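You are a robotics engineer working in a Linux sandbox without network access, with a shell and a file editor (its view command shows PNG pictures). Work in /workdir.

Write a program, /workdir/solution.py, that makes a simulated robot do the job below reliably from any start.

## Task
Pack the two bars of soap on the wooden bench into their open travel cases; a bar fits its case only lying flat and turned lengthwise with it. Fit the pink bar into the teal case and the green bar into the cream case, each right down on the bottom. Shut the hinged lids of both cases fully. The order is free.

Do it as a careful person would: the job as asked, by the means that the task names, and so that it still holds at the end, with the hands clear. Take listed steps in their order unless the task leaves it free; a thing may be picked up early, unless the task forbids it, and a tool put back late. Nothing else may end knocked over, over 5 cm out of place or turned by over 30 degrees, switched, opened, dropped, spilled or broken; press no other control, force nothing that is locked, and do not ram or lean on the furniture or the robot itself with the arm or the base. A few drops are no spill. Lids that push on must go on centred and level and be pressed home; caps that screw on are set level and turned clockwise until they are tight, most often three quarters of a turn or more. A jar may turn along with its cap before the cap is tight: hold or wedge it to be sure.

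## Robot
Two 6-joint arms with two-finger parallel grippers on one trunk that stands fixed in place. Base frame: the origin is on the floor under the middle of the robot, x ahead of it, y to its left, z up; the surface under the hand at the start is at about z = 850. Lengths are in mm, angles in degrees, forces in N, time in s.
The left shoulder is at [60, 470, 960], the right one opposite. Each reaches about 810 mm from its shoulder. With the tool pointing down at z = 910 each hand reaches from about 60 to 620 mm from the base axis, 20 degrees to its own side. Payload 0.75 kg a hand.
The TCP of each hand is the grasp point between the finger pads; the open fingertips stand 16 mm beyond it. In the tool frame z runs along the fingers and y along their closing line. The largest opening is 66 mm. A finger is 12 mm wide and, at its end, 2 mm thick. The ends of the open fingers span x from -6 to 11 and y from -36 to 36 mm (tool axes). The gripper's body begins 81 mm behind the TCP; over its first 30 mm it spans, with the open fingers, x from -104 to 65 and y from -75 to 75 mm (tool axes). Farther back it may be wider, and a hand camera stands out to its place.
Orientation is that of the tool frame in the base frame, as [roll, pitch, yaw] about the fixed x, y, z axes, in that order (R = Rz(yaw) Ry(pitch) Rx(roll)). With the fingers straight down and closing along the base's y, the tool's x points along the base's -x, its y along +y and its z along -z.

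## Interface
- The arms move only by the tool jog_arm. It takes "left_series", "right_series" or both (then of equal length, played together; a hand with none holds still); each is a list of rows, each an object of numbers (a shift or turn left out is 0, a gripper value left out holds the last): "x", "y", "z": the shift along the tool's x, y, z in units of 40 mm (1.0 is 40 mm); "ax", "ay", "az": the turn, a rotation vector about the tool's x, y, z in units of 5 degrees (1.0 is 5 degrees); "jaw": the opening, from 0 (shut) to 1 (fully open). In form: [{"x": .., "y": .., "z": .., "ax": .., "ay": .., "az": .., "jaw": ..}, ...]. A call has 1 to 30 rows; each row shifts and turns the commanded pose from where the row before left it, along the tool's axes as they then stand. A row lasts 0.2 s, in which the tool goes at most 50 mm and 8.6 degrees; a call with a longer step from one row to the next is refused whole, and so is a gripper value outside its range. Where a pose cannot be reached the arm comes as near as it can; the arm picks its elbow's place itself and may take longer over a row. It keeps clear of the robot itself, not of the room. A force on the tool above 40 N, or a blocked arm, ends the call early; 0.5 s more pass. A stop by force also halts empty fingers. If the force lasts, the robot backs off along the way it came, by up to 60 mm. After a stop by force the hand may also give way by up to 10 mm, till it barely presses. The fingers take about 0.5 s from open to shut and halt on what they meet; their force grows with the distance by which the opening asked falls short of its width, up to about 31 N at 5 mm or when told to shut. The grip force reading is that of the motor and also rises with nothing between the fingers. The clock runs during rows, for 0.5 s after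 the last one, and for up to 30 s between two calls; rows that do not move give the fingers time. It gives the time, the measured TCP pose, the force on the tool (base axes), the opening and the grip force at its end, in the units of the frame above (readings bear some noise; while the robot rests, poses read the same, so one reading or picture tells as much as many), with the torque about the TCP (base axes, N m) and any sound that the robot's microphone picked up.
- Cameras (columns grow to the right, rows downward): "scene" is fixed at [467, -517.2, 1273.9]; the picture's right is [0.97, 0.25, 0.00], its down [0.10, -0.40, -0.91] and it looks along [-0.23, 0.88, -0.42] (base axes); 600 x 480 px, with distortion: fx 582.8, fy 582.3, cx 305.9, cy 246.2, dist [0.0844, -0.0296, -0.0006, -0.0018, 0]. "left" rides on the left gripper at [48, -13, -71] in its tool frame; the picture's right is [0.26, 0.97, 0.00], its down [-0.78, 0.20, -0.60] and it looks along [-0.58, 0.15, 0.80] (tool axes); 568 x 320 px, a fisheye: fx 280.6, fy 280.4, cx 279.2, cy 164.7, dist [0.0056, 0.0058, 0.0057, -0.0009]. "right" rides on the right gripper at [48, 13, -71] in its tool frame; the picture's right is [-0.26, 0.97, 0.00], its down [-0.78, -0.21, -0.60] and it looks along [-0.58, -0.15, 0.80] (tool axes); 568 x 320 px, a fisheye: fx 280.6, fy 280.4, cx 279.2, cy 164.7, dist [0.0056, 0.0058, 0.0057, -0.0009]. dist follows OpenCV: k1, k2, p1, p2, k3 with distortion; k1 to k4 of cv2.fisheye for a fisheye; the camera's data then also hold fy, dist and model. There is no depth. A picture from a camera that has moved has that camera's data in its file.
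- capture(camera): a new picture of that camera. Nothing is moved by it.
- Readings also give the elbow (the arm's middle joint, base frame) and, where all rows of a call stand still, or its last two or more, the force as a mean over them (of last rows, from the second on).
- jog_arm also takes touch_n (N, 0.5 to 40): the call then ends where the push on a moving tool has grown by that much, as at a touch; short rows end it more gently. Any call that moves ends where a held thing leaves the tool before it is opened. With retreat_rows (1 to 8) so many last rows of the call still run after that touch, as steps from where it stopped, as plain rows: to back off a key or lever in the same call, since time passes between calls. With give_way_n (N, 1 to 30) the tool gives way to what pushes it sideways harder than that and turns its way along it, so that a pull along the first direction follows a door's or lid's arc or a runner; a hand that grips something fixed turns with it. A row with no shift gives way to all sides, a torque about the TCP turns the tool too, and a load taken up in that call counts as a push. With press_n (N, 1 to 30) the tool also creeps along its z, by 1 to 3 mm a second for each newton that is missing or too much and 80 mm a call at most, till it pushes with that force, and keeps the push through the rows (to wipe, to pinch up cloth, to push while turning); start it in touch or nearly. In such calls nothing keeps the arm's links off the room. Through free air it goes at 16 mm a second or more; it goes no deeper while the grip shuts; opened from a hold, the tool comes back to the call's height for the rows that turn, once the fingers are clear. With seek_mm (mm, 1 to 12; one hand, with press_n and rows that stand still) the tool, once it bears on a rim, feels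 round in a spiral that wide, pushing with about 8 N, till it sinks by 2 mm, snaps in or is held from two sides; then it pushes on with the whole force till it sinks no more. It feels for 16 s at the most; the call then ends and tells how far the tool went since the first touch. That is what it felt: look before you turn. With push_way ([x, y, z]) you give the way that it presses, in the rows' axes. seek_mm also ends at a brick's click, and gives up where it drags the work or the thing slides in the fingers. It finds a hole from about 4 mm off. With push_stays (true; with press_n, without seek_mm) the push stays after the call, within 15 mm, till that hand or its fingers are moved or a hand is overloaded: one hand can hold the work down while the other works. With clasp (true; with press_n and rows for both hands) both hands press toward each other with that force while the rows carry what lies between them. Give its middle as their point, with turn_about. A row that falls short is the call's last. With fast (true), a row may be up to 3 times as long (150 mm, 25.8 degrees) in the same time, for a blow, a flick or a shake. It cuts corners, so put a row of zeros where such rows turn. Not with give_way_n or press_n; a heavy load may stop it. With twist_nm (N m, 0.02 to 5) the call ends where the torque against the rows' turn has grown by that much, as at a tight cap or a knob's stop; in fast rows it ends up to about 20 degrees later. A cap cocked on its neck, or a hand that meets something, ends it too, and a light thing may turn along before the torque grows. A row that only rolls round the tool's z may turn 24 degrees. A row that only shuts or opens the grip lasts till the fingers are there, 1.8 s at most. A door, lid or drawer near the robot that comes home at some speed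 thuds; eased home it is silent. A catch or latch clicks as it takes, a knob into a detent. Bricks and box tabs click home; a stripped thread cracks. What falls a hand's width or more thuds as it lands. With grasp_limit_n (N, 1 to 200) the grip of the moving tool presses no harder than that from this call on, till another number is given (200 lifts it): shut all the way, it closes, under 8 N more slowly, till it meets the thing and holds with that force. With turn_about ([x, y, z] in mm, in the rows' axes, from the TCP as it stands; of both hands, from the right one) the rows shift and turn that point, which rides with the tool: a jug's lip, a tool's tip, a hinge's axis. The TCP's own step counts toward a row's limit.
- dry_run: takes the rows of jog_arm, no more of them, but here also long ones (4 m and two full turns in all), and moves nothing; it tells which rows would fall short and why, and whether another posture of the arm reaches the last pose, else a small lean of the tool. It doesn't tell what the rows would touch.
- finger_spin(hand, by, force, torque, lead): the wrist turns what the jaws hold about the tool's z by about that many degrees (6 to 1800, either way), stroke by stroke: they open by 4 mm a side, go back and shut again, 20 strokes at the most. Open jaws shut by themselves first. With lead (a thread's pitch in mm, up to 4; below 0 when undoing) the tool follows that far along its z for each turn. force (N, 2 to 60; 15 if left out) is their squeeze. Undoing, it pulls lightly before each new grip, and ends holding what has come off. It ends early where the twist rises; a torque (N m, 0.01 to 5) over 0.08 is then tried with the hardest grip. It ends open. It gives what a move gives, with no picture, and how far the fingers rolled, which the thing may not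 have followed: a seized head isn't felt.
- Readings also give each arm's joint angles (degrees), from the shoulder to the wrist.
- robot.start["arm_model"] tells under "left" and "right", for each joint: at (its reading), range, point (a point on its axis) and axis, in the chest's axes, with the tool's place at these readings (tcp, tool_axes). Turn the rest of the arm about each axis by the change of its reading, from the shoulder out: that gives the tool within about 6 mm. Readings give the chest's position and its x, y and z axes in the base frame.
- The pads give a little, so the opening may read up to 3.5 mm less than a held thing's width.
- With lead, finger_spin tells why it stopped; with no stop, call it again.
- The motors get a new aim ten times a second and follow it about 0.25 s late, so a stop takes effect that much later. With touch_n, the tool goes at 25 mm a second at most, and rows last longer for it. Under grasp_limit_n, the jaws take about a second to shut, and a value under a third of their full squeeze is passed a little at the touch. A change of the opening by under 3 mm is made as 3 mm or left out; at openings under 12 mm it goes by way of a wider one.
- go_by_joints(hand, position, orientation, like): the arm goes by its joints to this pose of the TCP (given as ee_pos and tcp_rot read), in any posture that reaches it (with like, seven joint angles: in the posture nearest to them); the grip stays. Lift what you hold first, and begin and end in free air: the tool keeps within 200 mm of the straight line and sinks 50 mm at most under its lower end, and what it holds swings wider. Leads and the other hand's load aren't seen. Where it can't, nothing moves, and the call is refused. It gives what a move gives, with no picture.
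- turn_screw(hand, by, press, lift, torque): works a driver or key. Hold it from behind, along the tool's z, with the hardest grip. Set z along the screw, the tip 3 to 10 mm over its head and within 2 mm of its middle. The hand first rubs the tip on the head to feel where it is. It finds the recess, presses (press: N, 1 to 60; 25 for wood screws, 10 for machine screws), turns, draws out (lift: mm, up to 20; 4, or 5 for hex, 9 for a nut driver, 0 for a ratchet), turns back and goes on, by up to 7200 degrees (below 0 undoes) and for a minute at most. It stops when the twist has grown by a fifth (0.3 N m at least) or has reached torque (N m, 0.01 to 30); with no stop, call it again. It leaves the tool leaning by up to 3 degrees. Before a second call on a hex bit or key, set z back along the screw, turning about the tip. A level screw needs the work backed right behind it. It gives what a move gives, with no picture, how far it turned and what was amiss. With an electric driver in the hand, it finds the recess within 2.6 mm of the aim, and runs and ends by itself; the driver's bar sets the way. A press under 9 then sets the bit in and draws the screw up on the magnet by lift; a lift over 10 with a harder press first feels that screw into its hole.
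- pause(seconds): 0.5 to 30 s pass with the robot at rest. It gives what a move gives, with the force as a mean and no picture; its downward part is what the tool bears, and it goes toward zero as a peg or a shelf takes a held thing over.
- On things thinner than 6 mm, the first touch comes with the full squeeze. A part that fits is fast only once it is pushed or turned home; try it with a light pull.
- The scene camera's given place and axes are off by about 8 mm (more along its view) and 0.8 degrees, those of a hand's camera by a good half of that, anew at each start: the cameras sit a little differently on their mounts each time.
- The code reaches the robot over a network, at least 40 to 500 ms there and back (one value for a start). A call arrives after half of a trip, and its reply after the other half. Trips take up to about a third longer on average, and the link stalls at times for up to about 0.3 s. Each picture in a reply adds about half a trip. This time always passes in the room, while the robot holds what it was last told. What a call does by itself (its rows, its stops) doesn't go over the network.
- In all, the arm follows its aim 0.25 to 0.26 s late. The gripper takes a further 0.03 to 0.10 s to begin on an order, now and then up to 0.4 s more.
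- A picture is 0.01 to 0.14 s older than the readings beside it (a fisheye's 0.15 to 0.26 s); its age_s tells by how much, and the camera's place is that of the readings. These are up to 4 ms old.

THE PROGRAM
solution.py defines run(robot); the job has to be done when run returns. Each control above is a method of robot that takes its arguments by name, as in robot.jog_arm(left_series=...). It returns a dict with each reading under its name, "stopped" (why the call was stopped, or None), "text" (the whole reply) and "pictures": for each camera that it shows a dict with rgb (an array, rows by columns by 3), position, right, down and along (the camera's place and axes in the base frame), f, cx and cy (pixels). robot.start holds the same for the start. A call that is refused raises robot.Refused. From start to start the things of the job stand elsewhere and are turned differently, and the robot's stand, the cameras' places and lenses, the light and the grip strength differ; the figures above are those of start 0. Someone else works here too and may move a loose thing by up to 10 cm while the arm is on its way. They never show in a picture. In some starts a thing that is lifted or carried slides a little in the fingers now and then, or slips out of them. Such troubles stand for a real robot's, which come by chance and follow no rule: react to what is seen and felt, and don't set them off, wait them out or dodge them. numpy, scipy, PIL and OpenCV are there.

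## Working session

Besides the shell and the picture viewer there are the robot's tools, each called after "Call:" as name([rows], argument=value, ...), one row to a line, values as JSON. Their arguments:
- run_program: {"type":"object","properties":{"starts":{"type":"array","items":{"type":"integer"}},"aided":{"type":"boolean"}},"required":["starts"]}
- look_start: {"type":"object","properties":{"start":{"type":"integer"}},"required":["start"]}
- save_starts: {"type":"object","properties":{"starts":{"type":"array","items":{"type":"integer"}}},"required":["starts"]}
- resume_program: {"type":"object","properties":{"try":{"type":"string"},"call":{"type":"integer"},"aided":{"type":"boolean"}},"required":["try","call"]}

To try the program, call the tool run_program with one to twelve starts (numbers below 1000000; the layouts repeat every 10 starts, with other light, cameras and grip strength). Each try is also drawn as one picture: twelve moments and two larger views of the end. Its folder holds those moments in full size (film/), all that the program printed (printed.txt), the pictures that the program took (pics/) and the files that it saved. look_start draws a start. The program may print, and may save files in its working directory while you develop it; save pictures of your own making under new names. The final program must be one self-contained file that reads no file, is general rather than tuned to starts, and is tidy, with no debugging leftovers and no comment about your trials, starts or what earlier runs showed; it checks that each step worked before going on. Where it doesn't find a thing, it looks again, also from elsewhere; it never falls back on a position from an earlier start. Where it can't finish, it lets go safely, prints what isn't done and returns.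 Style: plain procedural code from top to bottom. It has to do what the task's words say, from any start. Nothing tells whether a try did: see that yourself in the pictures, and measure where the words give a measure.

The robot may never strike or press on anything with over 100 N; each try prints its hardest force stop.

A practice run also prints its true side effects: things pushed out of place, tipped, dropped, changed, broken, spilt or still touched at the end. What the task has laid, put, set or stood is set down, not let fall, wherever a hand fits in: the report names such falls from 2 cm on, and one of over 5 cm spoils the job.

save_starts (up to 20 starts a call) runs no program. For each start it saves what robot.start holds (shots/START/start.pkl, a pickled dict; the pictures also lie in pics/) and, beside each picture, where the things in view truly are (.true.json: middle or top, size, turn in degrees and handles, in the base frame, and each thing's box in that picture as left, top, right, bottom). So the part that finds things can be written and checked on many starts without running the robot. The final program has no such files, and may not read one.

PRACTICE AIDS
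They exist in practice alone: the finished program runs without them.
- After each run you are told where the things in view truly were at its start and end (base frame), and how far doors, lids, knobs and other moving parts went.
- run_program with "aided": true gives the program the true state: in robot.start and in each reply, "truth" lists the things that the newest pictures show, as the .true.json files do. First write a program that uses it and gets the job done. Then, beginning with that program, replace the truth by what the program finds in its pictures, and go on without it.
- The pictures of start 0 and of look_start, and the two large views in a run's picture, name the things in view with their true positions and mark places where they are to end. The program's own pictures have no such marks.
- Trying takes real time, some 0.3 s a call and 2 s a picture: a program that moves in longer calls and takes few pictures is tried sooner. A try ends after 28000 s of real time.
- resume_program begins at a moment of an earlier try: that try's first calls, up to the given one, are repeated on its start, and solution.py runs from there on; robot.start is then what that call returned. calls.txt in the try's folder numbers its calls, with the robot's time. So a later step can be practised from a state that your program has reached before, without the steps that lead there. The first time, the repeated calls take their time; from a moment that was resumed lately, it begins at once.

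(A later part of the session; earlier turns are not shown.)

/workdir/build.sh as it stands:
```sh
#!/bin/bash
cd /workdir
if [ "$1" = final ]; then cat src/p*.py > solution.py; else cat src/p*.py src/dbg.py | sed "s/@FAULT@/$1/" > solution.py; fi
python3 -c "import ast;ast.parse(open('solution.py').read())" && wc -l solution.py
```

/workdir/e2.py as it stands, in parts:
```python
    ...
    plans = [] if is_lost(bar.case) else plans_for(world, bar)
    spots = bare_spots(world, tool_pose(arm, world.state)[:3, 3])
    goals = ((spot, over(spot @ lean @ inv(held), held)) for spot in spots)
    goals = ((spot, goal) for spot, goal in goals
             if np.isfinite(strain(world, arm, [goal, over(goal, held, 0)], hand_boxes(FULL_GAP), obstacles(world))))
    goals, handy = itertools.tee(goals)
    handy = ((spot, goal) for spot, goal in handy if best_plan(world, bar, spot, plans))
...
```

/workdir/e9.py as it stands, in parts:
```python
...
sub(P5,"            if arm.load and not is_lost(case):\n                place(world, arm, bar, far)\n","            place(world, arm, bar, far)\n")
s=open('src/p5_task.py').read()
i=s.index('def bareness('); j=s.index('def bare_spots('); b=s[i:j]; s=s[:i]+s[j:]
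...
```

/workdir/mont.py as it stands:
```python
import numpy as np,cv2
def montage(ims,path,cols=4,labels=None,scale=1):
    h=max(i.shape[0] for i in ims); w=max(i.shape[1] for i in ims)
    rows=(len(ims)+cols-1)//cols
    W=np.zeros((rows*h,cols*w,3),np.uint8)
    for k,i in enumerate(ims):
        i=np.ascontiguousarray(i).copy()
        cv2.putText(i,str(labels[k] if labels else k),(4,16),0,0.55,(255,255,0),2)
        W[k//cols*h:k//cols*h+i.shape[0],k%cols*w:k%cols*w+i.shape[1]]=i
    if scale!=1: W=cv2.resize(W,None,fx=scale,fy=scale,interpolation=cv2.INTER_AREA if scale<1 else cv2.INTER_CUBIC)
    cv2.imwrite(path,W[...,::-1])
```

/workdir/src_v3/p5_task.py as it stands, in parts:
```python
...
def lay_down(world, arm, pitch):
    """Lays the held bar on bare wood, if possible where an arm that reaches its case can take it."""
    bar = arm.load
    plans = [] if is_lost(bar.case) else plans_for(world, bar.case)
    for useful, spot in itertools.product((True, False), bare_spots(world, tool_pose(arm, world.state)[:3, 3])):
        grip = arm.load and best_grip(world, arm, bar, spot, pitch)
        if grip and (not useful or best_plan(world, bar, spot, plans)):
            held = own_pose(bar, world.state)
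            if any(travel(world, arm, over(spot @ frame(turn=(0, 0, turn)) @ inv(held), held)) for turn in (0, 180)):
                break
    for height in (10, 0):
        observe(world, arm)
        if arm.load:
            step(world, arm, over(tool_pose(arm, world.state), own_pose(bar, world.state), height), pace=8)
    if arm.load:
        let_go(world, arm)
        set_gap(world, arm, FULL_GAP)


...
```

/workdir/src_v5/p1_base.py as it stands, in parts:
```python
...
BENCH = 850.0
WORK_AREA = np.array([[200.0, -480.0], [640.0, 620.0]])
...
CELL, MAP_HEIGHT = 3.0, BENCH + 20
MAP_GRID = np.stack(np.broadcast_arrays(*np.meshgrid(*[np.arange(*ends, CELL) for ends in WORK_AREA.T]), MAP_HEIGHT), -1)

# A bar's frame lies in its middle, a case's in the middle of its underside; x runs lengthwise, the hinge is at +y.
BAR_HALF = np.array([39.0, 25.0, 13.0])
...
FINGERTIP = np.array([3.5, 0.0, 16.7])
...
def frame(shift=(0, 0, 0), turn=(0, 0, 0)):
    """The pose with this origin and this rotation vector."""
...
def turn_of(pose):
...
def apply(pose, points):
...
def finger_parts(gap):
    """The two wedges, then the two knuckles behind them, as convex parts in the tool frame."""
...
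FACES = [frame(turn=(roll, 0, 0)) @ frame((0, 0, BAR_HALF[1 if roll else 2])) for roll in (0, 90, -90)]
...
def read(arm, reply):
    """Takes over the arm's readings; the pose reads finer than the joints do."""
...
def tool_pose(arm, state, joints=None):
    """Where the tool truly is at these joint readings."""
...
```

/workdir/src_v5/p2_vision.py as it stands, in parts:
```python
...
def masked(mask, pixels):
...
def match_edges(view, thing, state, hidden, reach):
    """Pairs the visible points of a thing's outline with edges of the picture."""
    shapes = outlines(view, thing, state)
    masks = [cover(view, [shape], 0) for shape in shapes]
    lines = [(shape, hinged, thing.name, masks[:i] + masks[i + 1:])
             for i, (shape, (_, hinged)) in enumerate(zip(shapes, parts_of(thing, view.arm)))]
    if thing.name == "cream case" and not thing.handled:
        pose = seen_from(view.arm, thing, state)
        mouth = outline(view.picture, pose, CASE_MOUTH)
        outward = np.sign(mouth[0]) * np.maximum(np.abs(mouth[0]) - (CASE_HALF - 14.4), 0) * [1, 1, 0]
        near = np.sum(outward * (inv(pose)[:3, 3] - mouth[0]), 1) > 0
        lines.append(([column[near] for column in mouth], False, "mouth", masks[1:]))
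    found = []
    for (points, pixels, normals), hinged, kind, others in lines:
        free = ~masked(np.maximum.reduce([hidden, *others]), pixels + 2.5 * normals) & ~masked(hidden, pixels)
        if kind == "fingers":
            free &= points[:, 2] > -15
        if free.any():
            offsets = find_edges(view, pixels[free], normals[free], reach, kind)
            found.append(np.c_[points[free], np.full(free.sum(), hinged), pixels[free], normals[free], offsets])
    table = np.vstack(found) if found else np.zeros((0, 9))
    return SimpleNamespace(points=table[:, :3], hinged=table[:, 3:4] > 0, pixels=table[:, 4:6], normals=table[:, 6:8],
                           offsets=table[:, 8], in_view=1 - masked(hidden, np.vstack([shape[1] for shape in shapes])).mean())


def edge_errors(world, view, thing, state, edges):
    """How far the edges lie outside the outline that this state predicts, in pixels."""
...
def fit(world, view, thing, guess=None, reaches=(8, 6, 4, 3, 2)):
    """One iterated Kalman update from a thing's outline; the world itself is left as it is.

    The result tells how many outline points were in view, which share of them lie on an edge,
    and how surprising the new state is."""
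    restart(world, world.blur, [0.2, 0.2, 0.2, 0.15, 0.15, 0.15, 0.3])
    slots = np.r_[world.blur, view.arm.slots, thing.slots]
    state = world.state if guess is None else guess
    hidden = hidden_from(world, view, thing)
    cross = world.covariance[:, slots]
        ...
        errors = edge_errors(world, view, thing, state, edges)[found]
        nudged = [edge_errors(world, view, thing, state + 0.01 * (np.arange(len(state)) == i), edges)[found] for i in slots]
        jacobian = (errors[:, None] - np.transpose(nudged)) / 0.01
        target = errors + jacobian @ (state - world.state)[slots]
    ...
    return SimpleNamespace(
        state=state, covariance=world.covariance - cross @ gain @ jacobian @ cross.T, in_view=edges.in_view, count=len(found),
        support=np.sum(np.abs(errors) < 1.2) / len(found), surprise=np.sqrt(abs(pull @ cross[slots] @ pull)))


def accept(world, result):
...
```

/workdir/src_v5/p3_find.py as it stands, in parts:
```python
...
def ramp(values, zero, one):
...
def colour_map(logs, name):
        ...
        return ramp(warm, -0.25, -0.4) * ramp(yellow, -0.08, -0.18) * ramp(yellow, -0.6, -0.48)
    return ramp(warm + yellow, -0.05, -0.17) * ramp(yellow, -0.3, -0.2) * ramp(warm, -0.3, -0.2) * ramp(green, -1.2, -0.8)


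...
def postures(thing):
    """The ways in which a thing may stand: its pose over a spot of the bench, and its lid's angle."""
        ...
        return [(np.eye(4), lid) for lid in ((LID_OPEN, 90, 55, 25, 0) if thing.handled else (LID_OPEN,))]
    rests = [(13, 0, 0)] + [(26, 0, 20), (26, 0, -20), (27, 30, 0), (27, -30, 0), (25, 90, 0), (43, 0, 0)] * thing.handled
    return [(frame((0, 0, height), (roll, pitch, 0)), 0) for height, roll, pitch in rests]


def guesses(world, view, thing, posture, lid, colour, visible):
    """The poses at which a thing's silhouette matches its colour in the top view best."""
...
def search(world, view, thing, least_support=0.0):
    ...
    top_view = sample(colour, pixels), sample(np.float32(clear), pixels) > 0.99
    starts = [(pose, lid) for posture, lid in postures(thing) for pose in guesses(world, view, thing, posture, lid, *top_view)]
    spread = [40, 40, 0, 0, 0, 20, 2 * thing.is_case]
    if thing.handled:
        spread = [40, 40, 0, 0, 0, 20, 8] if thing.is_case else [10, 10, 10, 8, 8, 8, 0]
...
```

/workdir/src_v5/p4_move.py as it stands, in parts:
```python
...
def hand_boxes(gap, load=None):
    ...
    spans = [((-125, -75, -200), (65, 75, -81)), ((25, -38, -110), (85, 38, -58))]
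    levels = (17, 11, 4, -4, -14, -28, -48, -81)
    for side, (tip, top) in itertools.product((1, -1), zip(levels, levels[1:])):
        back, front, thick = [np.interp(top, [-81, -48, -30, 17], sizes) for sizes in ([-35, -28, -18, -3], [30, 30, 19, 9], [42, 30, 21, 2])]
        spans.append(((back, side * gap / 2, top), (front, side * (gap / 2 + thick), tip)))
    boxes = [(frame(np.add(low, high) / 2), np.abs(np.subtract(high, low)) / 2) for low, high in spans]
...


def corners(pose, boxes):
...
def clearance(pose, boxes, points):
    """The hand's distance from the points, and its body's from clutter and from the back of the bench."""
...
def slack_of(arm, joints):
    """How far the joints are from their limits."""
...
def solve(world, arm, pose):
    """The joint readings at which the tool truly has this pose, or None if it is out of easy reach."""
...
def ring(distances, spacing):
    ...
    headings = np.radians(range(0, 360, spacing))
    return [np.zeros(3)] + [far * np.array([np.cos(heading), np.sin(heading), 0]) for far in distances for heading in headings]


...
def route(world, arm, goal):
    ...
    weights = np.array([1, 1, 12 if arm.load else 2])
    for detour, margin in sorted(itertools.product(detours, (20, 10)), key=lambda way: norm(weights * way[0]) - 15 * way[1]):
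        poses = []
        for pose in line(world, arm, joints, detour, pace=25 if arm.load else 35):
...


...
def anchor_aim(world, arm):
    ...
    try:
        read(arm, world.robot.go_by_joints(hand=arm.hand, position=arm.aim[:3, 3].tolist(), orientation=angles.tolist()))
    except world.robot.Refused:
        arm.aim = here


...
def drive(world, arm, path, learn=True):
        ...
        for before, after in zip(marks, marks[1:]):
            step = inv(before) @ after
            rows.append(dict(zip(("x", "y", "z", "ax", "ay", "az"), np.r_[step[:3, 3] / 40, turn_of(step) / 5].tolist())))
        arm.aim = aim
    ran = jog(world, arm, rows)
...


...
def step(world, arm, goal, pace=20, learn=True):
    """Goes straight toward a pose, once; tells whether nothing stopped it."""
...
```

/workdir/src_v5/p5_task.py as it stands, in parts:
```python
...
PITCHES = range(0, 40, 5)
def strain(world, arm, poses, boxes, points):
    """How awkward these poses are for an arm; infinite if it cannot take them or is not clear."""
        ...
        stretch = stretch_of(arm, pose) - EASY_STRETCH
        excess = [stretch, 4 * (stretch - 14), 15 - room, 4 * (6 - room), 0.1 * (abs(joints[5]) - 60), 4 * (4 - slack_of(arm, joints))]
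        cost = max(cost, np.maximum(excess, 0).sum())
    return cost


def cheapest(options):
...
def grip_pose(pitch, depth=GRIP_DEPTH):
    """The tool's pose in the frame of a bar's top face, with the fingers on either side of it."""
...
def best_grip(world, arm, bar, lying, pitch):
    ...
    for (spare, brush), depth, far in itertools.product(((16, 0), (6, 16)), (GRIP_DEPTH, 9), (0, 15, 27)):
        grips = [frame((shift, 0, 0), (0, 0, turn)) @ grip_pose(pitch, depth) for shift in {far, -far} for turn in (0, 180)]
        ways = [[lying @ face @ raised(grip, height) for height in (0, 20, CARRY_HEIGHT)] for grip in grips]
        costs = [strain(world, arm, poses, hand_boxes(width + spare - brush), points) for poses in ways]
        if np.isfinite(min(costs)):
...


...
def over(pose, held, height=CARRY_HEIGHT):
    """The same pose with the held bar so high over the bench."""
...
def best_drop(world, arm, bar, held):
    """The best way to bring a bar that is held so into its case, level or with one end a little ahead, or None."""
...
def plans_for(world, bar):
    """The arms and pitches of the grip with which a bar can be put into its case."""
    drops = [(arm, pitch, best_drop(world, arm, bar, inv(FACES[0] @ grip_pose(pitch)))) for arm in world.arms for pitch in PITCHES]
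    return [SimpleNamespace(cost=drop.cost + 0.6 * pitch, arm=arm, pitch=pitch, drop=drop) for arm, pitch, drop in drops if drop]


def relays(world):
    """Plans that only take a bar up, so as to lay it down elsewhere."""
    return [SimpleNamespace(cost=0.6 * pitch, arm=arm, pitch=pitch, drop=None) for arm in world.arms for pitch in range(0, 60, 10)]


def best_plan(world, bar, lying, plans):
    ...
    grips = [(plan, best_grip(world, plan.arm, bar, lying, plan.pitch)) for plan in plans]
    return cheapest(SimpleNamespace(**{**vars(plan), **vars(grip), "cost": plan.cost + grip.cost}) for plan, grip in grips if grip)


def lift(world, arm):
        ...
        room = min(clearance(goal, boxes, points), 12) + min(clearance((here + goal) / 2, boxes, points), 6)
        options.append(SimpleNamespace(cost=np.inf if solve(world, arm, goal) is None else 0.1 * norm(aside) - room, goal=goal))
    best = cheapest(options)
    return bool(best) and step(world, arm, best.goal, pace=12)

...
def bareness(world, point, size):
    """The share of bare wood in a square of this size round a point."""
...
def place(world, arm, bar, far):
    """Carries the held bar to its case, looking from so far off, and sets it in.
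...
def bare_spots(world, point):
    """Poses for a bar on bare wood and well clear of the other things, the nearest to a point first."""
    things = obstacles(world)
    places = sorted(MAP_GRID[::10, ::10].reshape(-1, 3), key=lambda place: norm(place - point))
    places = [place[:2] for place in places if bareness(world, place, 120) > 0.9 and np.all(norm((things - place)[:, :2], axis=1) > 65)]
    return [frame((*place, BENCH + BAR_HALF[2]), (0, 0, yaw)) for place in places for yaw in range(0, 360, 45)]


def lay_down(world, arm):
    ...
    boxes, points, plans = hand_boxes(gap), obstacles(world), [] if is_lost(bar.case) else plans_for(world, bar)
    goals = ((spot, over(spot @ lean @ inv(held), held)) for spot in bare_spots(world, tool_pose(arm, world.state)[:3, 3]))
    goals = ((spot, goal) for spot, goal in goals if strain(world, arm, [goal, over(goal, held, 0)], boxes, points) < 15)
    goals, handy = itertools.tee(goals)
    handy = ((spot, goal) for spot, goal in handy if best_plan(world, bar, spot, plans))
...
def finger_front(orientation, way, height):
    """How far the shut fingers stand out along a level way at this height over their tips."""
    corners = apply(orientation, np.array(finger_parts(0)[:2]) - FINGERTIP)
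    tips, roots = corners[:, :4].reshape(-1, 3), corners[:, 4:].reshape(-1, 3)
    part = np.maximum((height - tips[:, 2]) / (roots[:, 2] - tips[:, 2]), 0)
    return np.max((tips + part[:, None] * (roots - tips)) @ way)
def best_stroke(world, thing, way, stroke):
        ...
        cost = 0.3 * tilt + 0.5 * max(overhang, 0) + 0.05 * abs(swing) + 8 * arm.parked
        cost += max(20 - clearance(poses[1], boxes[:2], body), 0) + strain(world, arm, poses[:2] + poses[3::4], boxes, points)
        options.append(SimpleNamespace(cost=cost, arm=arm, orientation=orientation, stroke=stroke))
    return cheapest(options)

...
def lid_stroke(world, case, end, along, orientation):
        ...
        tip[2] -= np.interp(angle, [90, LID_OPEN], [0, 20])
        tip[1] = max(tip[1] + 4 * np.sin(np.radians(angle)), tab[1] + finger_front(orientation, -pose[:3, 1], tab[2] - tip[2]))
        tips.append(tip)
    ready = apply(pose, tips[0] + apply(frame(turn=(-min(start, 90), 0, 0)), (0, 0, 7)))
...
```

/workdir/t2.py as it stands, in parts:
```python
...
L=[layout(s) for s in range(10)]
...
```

```bash
cd /workdir && cat ed.py && cp -r src src_v6 && cat > tidy1.py <<'EOF'
from ed import *
import re
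def rep(path,a,b):
    s=open(path).read(); assert s.count(a)==1,(path,a,s.count(a)); open(path,'w').write(s.replace(a,b))
p1,p2,p3,p4,p5=['src/p1_base.py','src/p2_vision.py','src/p3_find.py','src/p4_move.py','src/p5_task.py']
rep(p1,'''MAP_GRID = np.stack(np.broadcast_arrays(*np.meshgrid(*[np.arange(*ends, CELL) for ends in WORK_AREA.T]), MAP_HEIGHT), -1)
''','''MAP_GRID = np.stack(np.meshgrid(*[np.arange(*ends, CELL) for ends in WORK_AREA.T], [MAP_HEIGHT]), -1)[:, :, 0]
''')
rep(p2,'''    return SimpleNamespace(points=table[:, :3], hinged=table[:, 3:4] > 0, pixels=table[:, 4:6], normals=table[:, 6:8],
                           offsets=table[:, 8], in_view=1 - masked(hidden, np.vstack([shape[1] for shape in shapes])).mean())
''','''    in_view = 1 - masked(hidden, np.vstack([pixels for _, pixels, _ in shapes])).mean()
    return SimpleNamespace(points=table[:, :3], hinged=table[:, 3:4] > 0, pixels=table[:, 4:6], normals=table[:, 6:8],
                           offsets=table[:, 8], in_view=in_view)
''')
rep(p2,'''        nudged = [edge_errors(world, view, thing, state + 0.01 * (np.arange(len(state)) == i), edges)[found] for i in slots]
''','''        nudges = 0.01 * np.eye(len(state))[slots]
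        nudged = [edge_errors(world, view, thing, state + change, edges)[found] for change in nudges]
''')
rep(p2,'''        state=state, covariance=world.covariance - cross @ gain @ jacobian @ cross.T, in_view=edges.in_view, count=len(found),
        support=np.sum(np.abs(errors) < 1.2) / len(found), surprise=np.sqrt(abs(pull @ cross[slots] @ pull)))
''','''        state=state, covariance=world.covariance - cross @ gain @ jacobian @ cross.T,
        in_view=edges.in_view, count=len(found), support=np.sum(np.abs(errors) < 1.2) / len(found),
        surprise=np.sqrt(abs(pull @ cross[slots] @ pull)))
''')
rep(p3,'''    return ramp(warm + yellow, -0.05, -0.17) * ramp(yellow, -0.3, -0.2) * ramp(warm, -0.3, -0.2) * ramp(green, -1.2, -0.8)
''','''    neutral = ramp(warm + yellow, -0.05, -0.17) * ramp(yellow, -0.3, -0.2) * ramp(warm, -0.3, -0.2)
    return neutral * ramp(green, -1.2, -0.8)
''')
rep(p3,'''    rests = [(13, 0, 0)] + [(26, 0, 20), (26, 0, -20), (27, 30, 0), (27, -30, 0), (25, 90, 0), (43, 0, 0)] * thing.handled
''','''    rests = [(13, 0, 0)]
    if thing.handled:
        # It may also lean on a case, stand on its long side, or lie across a rim.
        rests += [(26, 0, 20), (26, 0, -20), (27, 30, 0), (27, -30, 0), (25, 90, 0), (43, 0, 0)]
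''')
rep(p3,'''    starts = [(pose, lid) for posture, lid in postures(thing) for pose in guesses(world, view, thing, posture, lid, *top_view)]
''','''    starts = [(pose, lid) for posture, lid in postures(thing)
              for pose in guesses(world, view, thing, posture, lid, *top_view)]
''')
rep(p4,'''    levels = (17, 11, 4, -4, -14, -28, -48, -81)
''','''    levels = (17, 11, 4, -4, -14, -28, -48, -81)
    profiles = ([-35, -28, -18, -3], [30, 30, 19, 9], [42, 30, 21, 2])
''')
rep(p4,'''for sizes in ([-35, -28, -18, -3], [30, 30, 19, 9], [42, 30, 21, 2])]
''','''for sizes in profiles]
''')
rep(p4,'''    return [np.zeros(3)] + [far * np.array([np.cos(heading), np.sin(heading), 0]) for far in distances for heading in headings]
''','''    ways = [np.array([np.cos(heading), np.sin(heading), 0]) for heading in headings]
    return [np.zeros(3)] + [far * way for far in distances for way in ways]
''')
rep(p4,'''    for detour, margin in sorted(itertools.product(detours, (20, 10)), key=lambda way: norm(weights * way[0]) - 15 * way[1]):
''','''    ways = sorted(itertools.product(detours, (20, 10)), key=lambda way: norm(weights * way[0]) - 15 * way[1])
    for detour, margin in ways:
''')
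rep(p4,'''    try:
        read(arm, world.robot.go_by_joints(hand=arm.hand, position=arm.aim[:3, 3].tolist(), orientation=angles.tolist()))
''','''    try:
        reply = world.robot.go_by_joints(hand=arm.hand, position=arm.aim[:3, 3].tolist(), orientation=angles.tolist())
        read(arm, reply)
''')
rep(p4,'''            step = inv(before) @ after
            rows.append(dict(zip(("x", "y", "z", "ax", "ay", "az"), np.r_[step[:3, 3] / 40, turn_of(step) / 5].tolist())))
''','''            change = inv(before) @ after
            values = np.r_[change[:3, 3] / 40, turn_of(change) / 5]
            rows.append(dict(zip(("x", "y", "z", "ax", "ay", "az"), values.tolist())))
''')
rep(p5,'''        excess = [stretch, 4 * (stretch - 14), 15 - room, 4 * (6 - room), 0.1 * (abs(joints[5]) - 60), 4 * (4 - slack_of(arm, joints))]
''','''        excess = [stretch, 4 * (stretch - 14), 15 - room, 4 * (6 - room),
                  0.1 * (abs(joints[5]) - 60), 4 * (4 - slack_of(arm, joints))]
''')
rep(p5,'''        grips = [frame((shift, 0, 0), (0, 0, turn)) @ grip_pose(pitch, depth) for shift in {far, -far} for turn in (0, 180)]
''','''        grips = [frame((shift, 0, 0), (0, 0, turn)) @ grip_pose(pitch, depth)
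                 for shift in {far, -far} for turn in (0, 180)]
''')
rep(p5,'''    drops = [(arm, pitch, best_drop(world, arm, bar, inv(FACES[0] @ grip_pose(pitch)))) for arm in world.arms for pitch in PITCHES]
    return [SimpleNamespace(cost=drop.cost + 0.6 * pitch, arm=arm, pitch=pitch, drop=drop) for arm, pitch, drop in drops if drop]
''','''    plans = []
    for arm, pitch in itertools.product(world.arms, PITCHES):
        drop = best_drop(world, arm, bar, inv(FACES[0] @ grip_pose(pitch)))
        if drop:
            plans.append(SimpleNamespace(cost=drop.cost + 0.6 * pitch, arm=arm, pitch=pitch, drop=drop))
    return plans
''')
rep(p5,'''    return [SimpleNamespace(cost=0.6 * pitch, arm=arm, pitch=pitch, drop=None) for arm in world.arms for pitch in range(0, 60, 10)]
''','''    return [SimpleNamespace(cost=0.6 * pitch, arm=arm, pitch=pitch, drop=None)
            for arm in world.arms for pitch in range(0, 60, 10)]
''')
rep(p5,'''    return cheapest(SimpleNamespace(**{**vars(plan), **vars(grip), "cost": plan.cost + grip.cost}) for plan, grip in grips if grip)
''','''    return cheapest(SimpleNamespace(**{**vars(plan), **vars(grip), "cost": plan.cost + grip.cost})
                    for plan, grip in grips if grip)
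''')
rep(p5,'''        options.append(SimpleNamespace(cost=np.inf if solve(world, arm, goal) is None else 0.1 * norm(aside) - room, goal=goal))
''','''        if solve(world, arm, goal) is not None:
            options.append(SimpleNamespace(cost=0.1 * norm(aside) - room, goal=goal))
''')
rep(p5,'''    places = [place[:2] for place in places if bareness(world, place, 120) > 0.9 and np.all(norm((things - place)[:, :2], axis=1) > 65)]
    return [frame((*place, BENCH + BAR_HALF[2]), (0, 0, yaw)) for place in places for yaw in range(0, 360, 45)]
''','''    spots = [spot[:2] for spot in spots
             if bareness(world, spot, 120) > 0.9 and np.all(norm((things - spot)[:, :2], axis=1) > 65)]
    return [frame((*spot, BENCH + BAR_HALF[2]), (0, 0, yaw)) for spot in spots for yaw in range(0, 360, 45)]
''')
rep(p5,'''    places = sorted(MAP_GRID[::10, ::10].reshape(-1, 3), key=lambda place: norm(place - point))
''','''    spots = sorted(MAP_GRID[::10, ::10].reshape(-1, 3), key=lambda spot: norm(spot - point))
''')
rep(p5,'''    goals = ((spot, over(spot @ lean @ inv(held), held)) for spot in bare_spots(world, tool_pose(arm, world.state)[:3, 3]))
    goals = ((spot, goal) for spot, goal in goals if strain(world, arm, [goal, over(goal, held, 0)], boxes, points) < 15)
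''','''    spots = bare_spots(world, tool_pose(arm, world.state)[:3, 3])
    goals = ((spot, over(spot @ lean @ inv(held), held)) for spot in spots)
    goals = ((spot, goal) for spot, goal in goals
             if strain(world, arm, [goal, over(goal, held, 0)], boxes, points) < 15)
''')
rep(p5,'''        cost += max(20 - clearance(poses[1], boxes[:2], body), 0) + strain(world, arm, poses[:2] + poses[3::4], boxes, points)
''','''        cost += max(20 - clearance(poses[1], boxes[:2], body), 0)
        cost += strain(world, arm, poses[:2] + poses[3::4], boxes, points)
''')
rep(p5,'''        tip[1] = max(tip[1] + 4 * np.sin(np.radians(angle)), tab[1] + finger_front(orientation, -pose[:3, 1], tab[2] - tip[2]))
''','''        behind_tab = tab[1] + finger_front(orientation, -pose[:3, 1], tab[2] - tip[2])
        tip[1] = max(tip[1] + 4 * np.sin(np.radians(angle)), behind_tab)
''')
rep(p5,'''    corners = apply(orientation, np.array(finger_parts(0)[:2]) - FINGERTIP)
    tips, roots = corners[:, :4].reshape(-1, 3), corners[:, 4:].reshape(-1, 3)
''','''    wedges = apply(orientation, np.array(finger_parts(0)[:2]) - FINGERTIP)
    tips, roots = wedges[:, :4].reshape(-1, 3), wedges[:, 4:].reshape(-1, 3)
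''')
EOF
python3 tidy1.py && awk 'length > 120 {print FILENAME": "FNR": "length}' src/p*.py; ./build.sh final; python3 -m pyflakes solution.py 2>&1 | head; python3 - <<'EOF'
import ast,collections,numpy as np
src=open('/workdir/solution.py').read(); t=ast.parse(src)
top=set()
for n in t.body:
    if isinstance(n,ast.FunctionDef): top.add(n.name)
    elif isinstance(n,ast.Assign):
        for x in ast.walk(n):
            if isinstance(x,ast.Name) and isinstance(x.ctx,ast.Store) and x.id.isupper(): top.add(x.id)
    elif isinstance(n,(ast.Import,ast.ImportFrom)):
        for a in n.names: top.add(a.asname or a.name)
loads=collections.Counter(x.id for x in ast.walk(t) if isinstance(x,ast.Name) and isinstance(x.ctx,ast.Load))
print('unused top',[n for n in top if not loads[n]])
for f in t.body:
    if isinstance(f,ast.FunctionDef):
        st={x.id for x in ast.walk(f) if isinstance(x,ast.Name) and isinstance(x.ctx,ast.Store)}|{a.arg for a in f.args.args}
        ld={x.id for x in ast.walk(f) if isinstance(x,ast.Name) and isinstance(x.ctx,ast.Load)}
        un=[s for s in st-ld if s!='_']; sh=st&top
        if un or sh: print(f.name,'unused',un,'shadows',sh)
import importlib.util
def load(p):
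    ns={}; exec(open(p).read(),ns); return ns
a=load('/workdir/src_v6/p1_base.py'); b=load('/workdir/src/p1_base.py'); print(a['MAP_GRID'].shape,b['MAP_GRID'].shape,np.array_equal(a['MAP_GRID'],b['MAP_GRID']))
EOF
```

```text
def sub(f,a,b,n=1):
    f='/workdir/src/'+f; s=open(f).read(); assert s.count(a)==n or (n==0 and a in s),(f,a,s.count(a)); open(f,'w').write(s.replace(a,b))
def between(f,a,b,new):
    f='/workdir/src/'+f; s=open(f).read(); i=s.index(a); j=s.index(b,i) if b else len(s); open(f,'w').write(s[:i]+new+s[j:])
P1,P2,P3,P4,P5,DBG='p1_base.py','p2_vision.py','p3_find.py','p4_move.py','p5_task.py','dbg.py'
1428 solution.py
python3.13: No module named pyflakes
unused top ['run']
case_ring unused [] shadows {'ring'}
forward unused [] shadows {'step'}
inverse unused [] shadows {'step'}
lose unused [] shadows {'place'}
outline unused [] shadows {'corners'}
find_edges unused [] shadows {'line'}
guesses unused [] shadows {'place'}
(367, 147, 3) (367, 147, 3) True
```

```bash
cd /workdir && cat > tidy2.py <<'EOF'
import re,ast
def rename(path,func,a,b):
    s=open(path).read(); t=ast.parse(s); L=s.split('\n')
    f=[n for n in t.body if isinstance(n,ast.FunctionDef) and n.name==func][0]
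    for i in range(f.lineno-1,f.end_lineno):
        if '"""' in L[i] or L[i].strip().startswith('#'): continue
        L[i]=re.sub(r'(?<![\w.])'+a+r'\b',b,L[i])
    open(path,'w').write('\n'.join(L))
p1,p2,p3='src/p1_base.py','src/p2_vision.py','src/p3_find.py'
rename(p1,'case_ring','ring','points'); rename(p1,'forward','step','swing'); rename(p1,'inverse','step','change')
rename(p1,'lose','place','spot'); rename(p2,'outline','corners','hull'); rename(p2,'find_edges','line','scan'); rename(p3,'guesses','place','spot')
EOF
python3 tidy2.py; diff -r src_v6 src | grep -c '^>' ; awk 'length > 120 {print FILENAME": "FNR": "length}' src/p*.py; diff src_v6/p1_base.py src/p1_base.py; ./build.sh; cat t2.py | head -40; nproc
```

```text
74
22c22
< MAP_GRID = np.stack(np.broadcast_arrays(*np.meshgrid(*[np.arange(*ends, CELL) for ends in WORK_AREA.T]), MAP_HEIGHT), -1)
---
> MAP_GRID = np.stack(np.meshgrid(*[np.arange(*ends, CELL) for ends in WORK_AREA.T], [MAP_HEIGHT]), -1)[:, :, 0]
85,86c85,86
<     ring = np.vstack([corner * s for s in itertools.product((1, -1), repeat=2)])
<     return np.c_[ring, np.full(len(ring), height)]
---
>     points = np.vstack([corner * s for s in itertools.product((1, -1), repeat=2)])
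>     return np.c_[points, np.full(len(points), height)]
138,140c138,140
<         step = frame(turn=axis * angle)
<         step[:3, 3] = point - step[:3, :3] @ point
<         pose = pose @ step
---
>         swing = frame(turn=axis * angle)
>         swing[:3, 3] = point - swing[:3, :3] @ point
>         pose = pose @ swing
154,155c154,155
<         step = np.linalg.solve(jacobian.T @ jacobian + 0.002 * np.eye(6), jacobian.T @ error)
<         joints = joints + step * min(1, 20 / np.abs(step).max())
---
>         change = np.linalg.solve(jacobian.T @ jacobian + 0.002 * np.eye(6), jacobian.T @ error)
>         joints = joints + change * min(1, 20 / np.abs(change).max())
214,215c214,215
< def lose(thing, place):
<     thing.anchor, thing.holder, thing.last_place = None, None, place
---
> def lose(thing, spot):
>     thing.anchor, thing.holder, thing.last_place = None, None, spot
1558 solution.py
from dev import *
L=[layout(s) for s in range(10)]
rows=[]; cur=[]
of=S.filling
def fl(view,thing,state,colour,hidden):
    f=of(view,thing,state,colour,hidden); P=S.own_pose(thing,state); T=cur[0][thing.name]
    d=np.linalg.norm((P-T)[:3,3]); dy=(S.yaw_of(P)-S.yaw_of(T)+180)%360-180
    if not thing.is_case: dy=(dy+90)%180-90
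    rows.append((thing.name,d<70 and abs(dy)<15,f,last[0].support,last[0].in_view,d,dy,cur[1],cur[2])); return f
S.filling=fl
last=[0]; ofit=S.fit
def ft(*a,**k): last[0]=ofit(*a,**k); return last[0]
S.fit=ft
wrong=[];n=0
for s in range(60):
    st=pickle.load(open(f'shots/{s}/start.pkl','rb'))
    for i in(0,1):
        w=world_of(st); arm=w.arms[i]; cur[:]=[L[s%10],s,arm.hand]
        v=S.make_view(arm,st['pictures'][arm.hand]); S.calibrate_camera(w,v)
        for name in ('pink bar','teal case','green bar','cream case'):
            t=w.things[name]
            if S.search(w,v,t):
                n+=1; P=S.own_pose(t,w.state); T=L[s%10][name]; dy=(S.yaw_of(P)-S.yaw_of(T)+180)%360-180
                if not t.is_case: dy=(dy+90)%180-90
                if np.linalg.norm((P-T)[:3,3])>70 or abs(dy)>15: wrong.append((s,arm.hand,name,P[:3,3],dy))
print(n,wrong)
for n in ('pink bar','green bar','teal case','cream case'):
    g=np.array([r[2:5] for r in rows if r[0]==n and r[1]]); print(n,len(g),'fill',np.percentile(g[:,0],[0,5,25,50]),'sup',np.percentile(g[:,1],[0,5,25,50]),'sum',np.percentile(g[:,0]+g[:,1],[0,5,25,50]))
    for r in sorted([r for r in rows if r[0]==n and not r[1]],key=lambda r:-r[2]-r[3])[:5]: print('    wrong',np.array(r[2:7]),r[7:])
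2
```

```bash
cd /workdir && head -20 dev.py; head -12 fake.py; (timeout 550 python3 t2.py > t2.out 2>&1 &) ; timeout 550 python3 fake.py 0 40 2>&1 | tail -45; sleep 5; cat t2.out
```

```text
import sys,types,pickle,json,glob,os,time,copy
import numpy as np,cv2
from mont import montage
np.set_printoptions(suppress=True,linewidth=200,precision=2)
def source(): return ''.join(open(f).read() for f in sorted(glob.glob('/workdir/src/p*.py')))
S=types.ModuleType('S'); exec(compile(source(),'core','exec'),S.__dict__)
def world_of(start):
    return S.make_world(types.SimpleNamespace(start=start))
def true_things(things):
    seen={(t['name'],tuple(t['centre'])):t for t in things if 'centre' in t}.values()
    bars=sorted([t for t in seen if t['name']=='soap bar'],key=lambda t:t['centre'][1])
    cases=sorted([t for t in seen if t['name']=='soap case'],key=lambda t:t['centre'][1])
    return dict(zip(('green bar','pink bar','cream case','teal case'),bars+cases))
def layout(s):
    th=[]
    for k in range(s%10,60,10):
        for c in('scene','left','right'): th+=json.load(open(f'/workdir/shots/{k}/pics/000_{c}.true.json'))['things']
    return {n:S.frame((*t["centre"][:2],863 if "bar" in n else 850),(0,0,t["yaw"])) for n,t in true_things(th).items()}
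def draw(w,view,things=None,state=None,scale=2,edges=False,gamma=1):
    state=w.state if state is None else state
"""Kinematic stand-in for the robot: checks planning (reach, routes, views) on random layouts."""
from dev import *
import itertools
from numpy.linalg import inv,norm
start=pickle.load(open('/workdir/shots/0/start.pkl','rb'))
def body(n,T,lid=125.3):
    w=world_of(start); t=w.things[n]; S.set_thing(w,t,T,np.zeros(7),lid*t.is_case); return S.body_of(w,t)
def random_layout(seed):
    r=np.random.default_rng(seed)
    while 1:
        dx,dy=r.choice([-40,0,0,50]),r.choice([0,-50,-100])
        P={'green bar':(r.uniform(280,400)+dx,r.uniform(-200,0)+dy),'pink bar':(r.uniform(280,415)+dx,r.uniform(250,460)+dy),
24 ok top 45 front 340 cpu 27 trans*1 lay_d*1 trans*1 shut*6 trans*1 shut*4 g339,-206,81 p391,342,-112 c493,-101,-102 t533,61,-127
26 ok top 102 front 350 cpu 16 trans*1 shut*2 trans*1 lay_d*1 trans*1 shut*2 g354,-198,82 p404,378,155 c457,61,162 t443,206,-122
ok 40 plain 38 high 1 of 40
264 []
pink bar 209 fill [0.8  0.94 0.99 1.  ] sup [0.81 0.96 1.   1.  ] sum [1.79 1.92 1.98 1.99]
    wrong [  0.72   0.7    1.   133.71 -88.2 ] (57, 'right')
green bar 199 fill [0.77 0.84 0.94 0.95] sup [0.77 0.96 1.   1.  ] sum [1.73 1.79 1.92 1.95]
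teal case 115 fill [0.75 0.88 0.96 0.97] sup [0.55 0.76 0.92 0.97] sum [1.46 1.68 1.85 1.94]
    wrong [   0.84    0.84    0.62   15.42 -176.76] (10, 'right')
    wrong [   0.83    0.84    0.62   11.66 -177.57] (10, 'right')
    wrong [   0.77    0.77    1.     48.27 -178.08] (50, 'left')
    wrong [  0.92   0.6    0.63  33.23 -91.4 ] (42, 'left')
    wrong [ 0.85  0.63  0.6  11.1  90.82] (42, 'right')
cream case 93 fill [0.62 0.83 0.91 0.94] sup [0.6  0.83 0.93 0.96] sum [1.44 1.67 1.83 1.9 ]
    wrong [  0.66   0.89   0.9    9.63 178.52] (14, 'left')
    wrong [  0.66   0.87   1.    15.98 179.54] (46, 'right')
    wrong [  0.67   0.81   0.99  16.81 179.6 ] (6, 'right')
    wrong [   0.64    0.84    0.62   19.31 -175.04] (58, 'left')
    wrong [   0.75    0.72    0.69    9.33 -179.97] (35, 'left')
```

```bash
cd /workdir && ./build.sh final && grep -n -i -E "truth|pickle|open\(|imwrite|debug|start [0-9]|run [0-9]" solution.py; md5sum solution.py
```

```text
1428 solution.py
1a98c56cb2db0730fda4b7907241655e  solution.py
```

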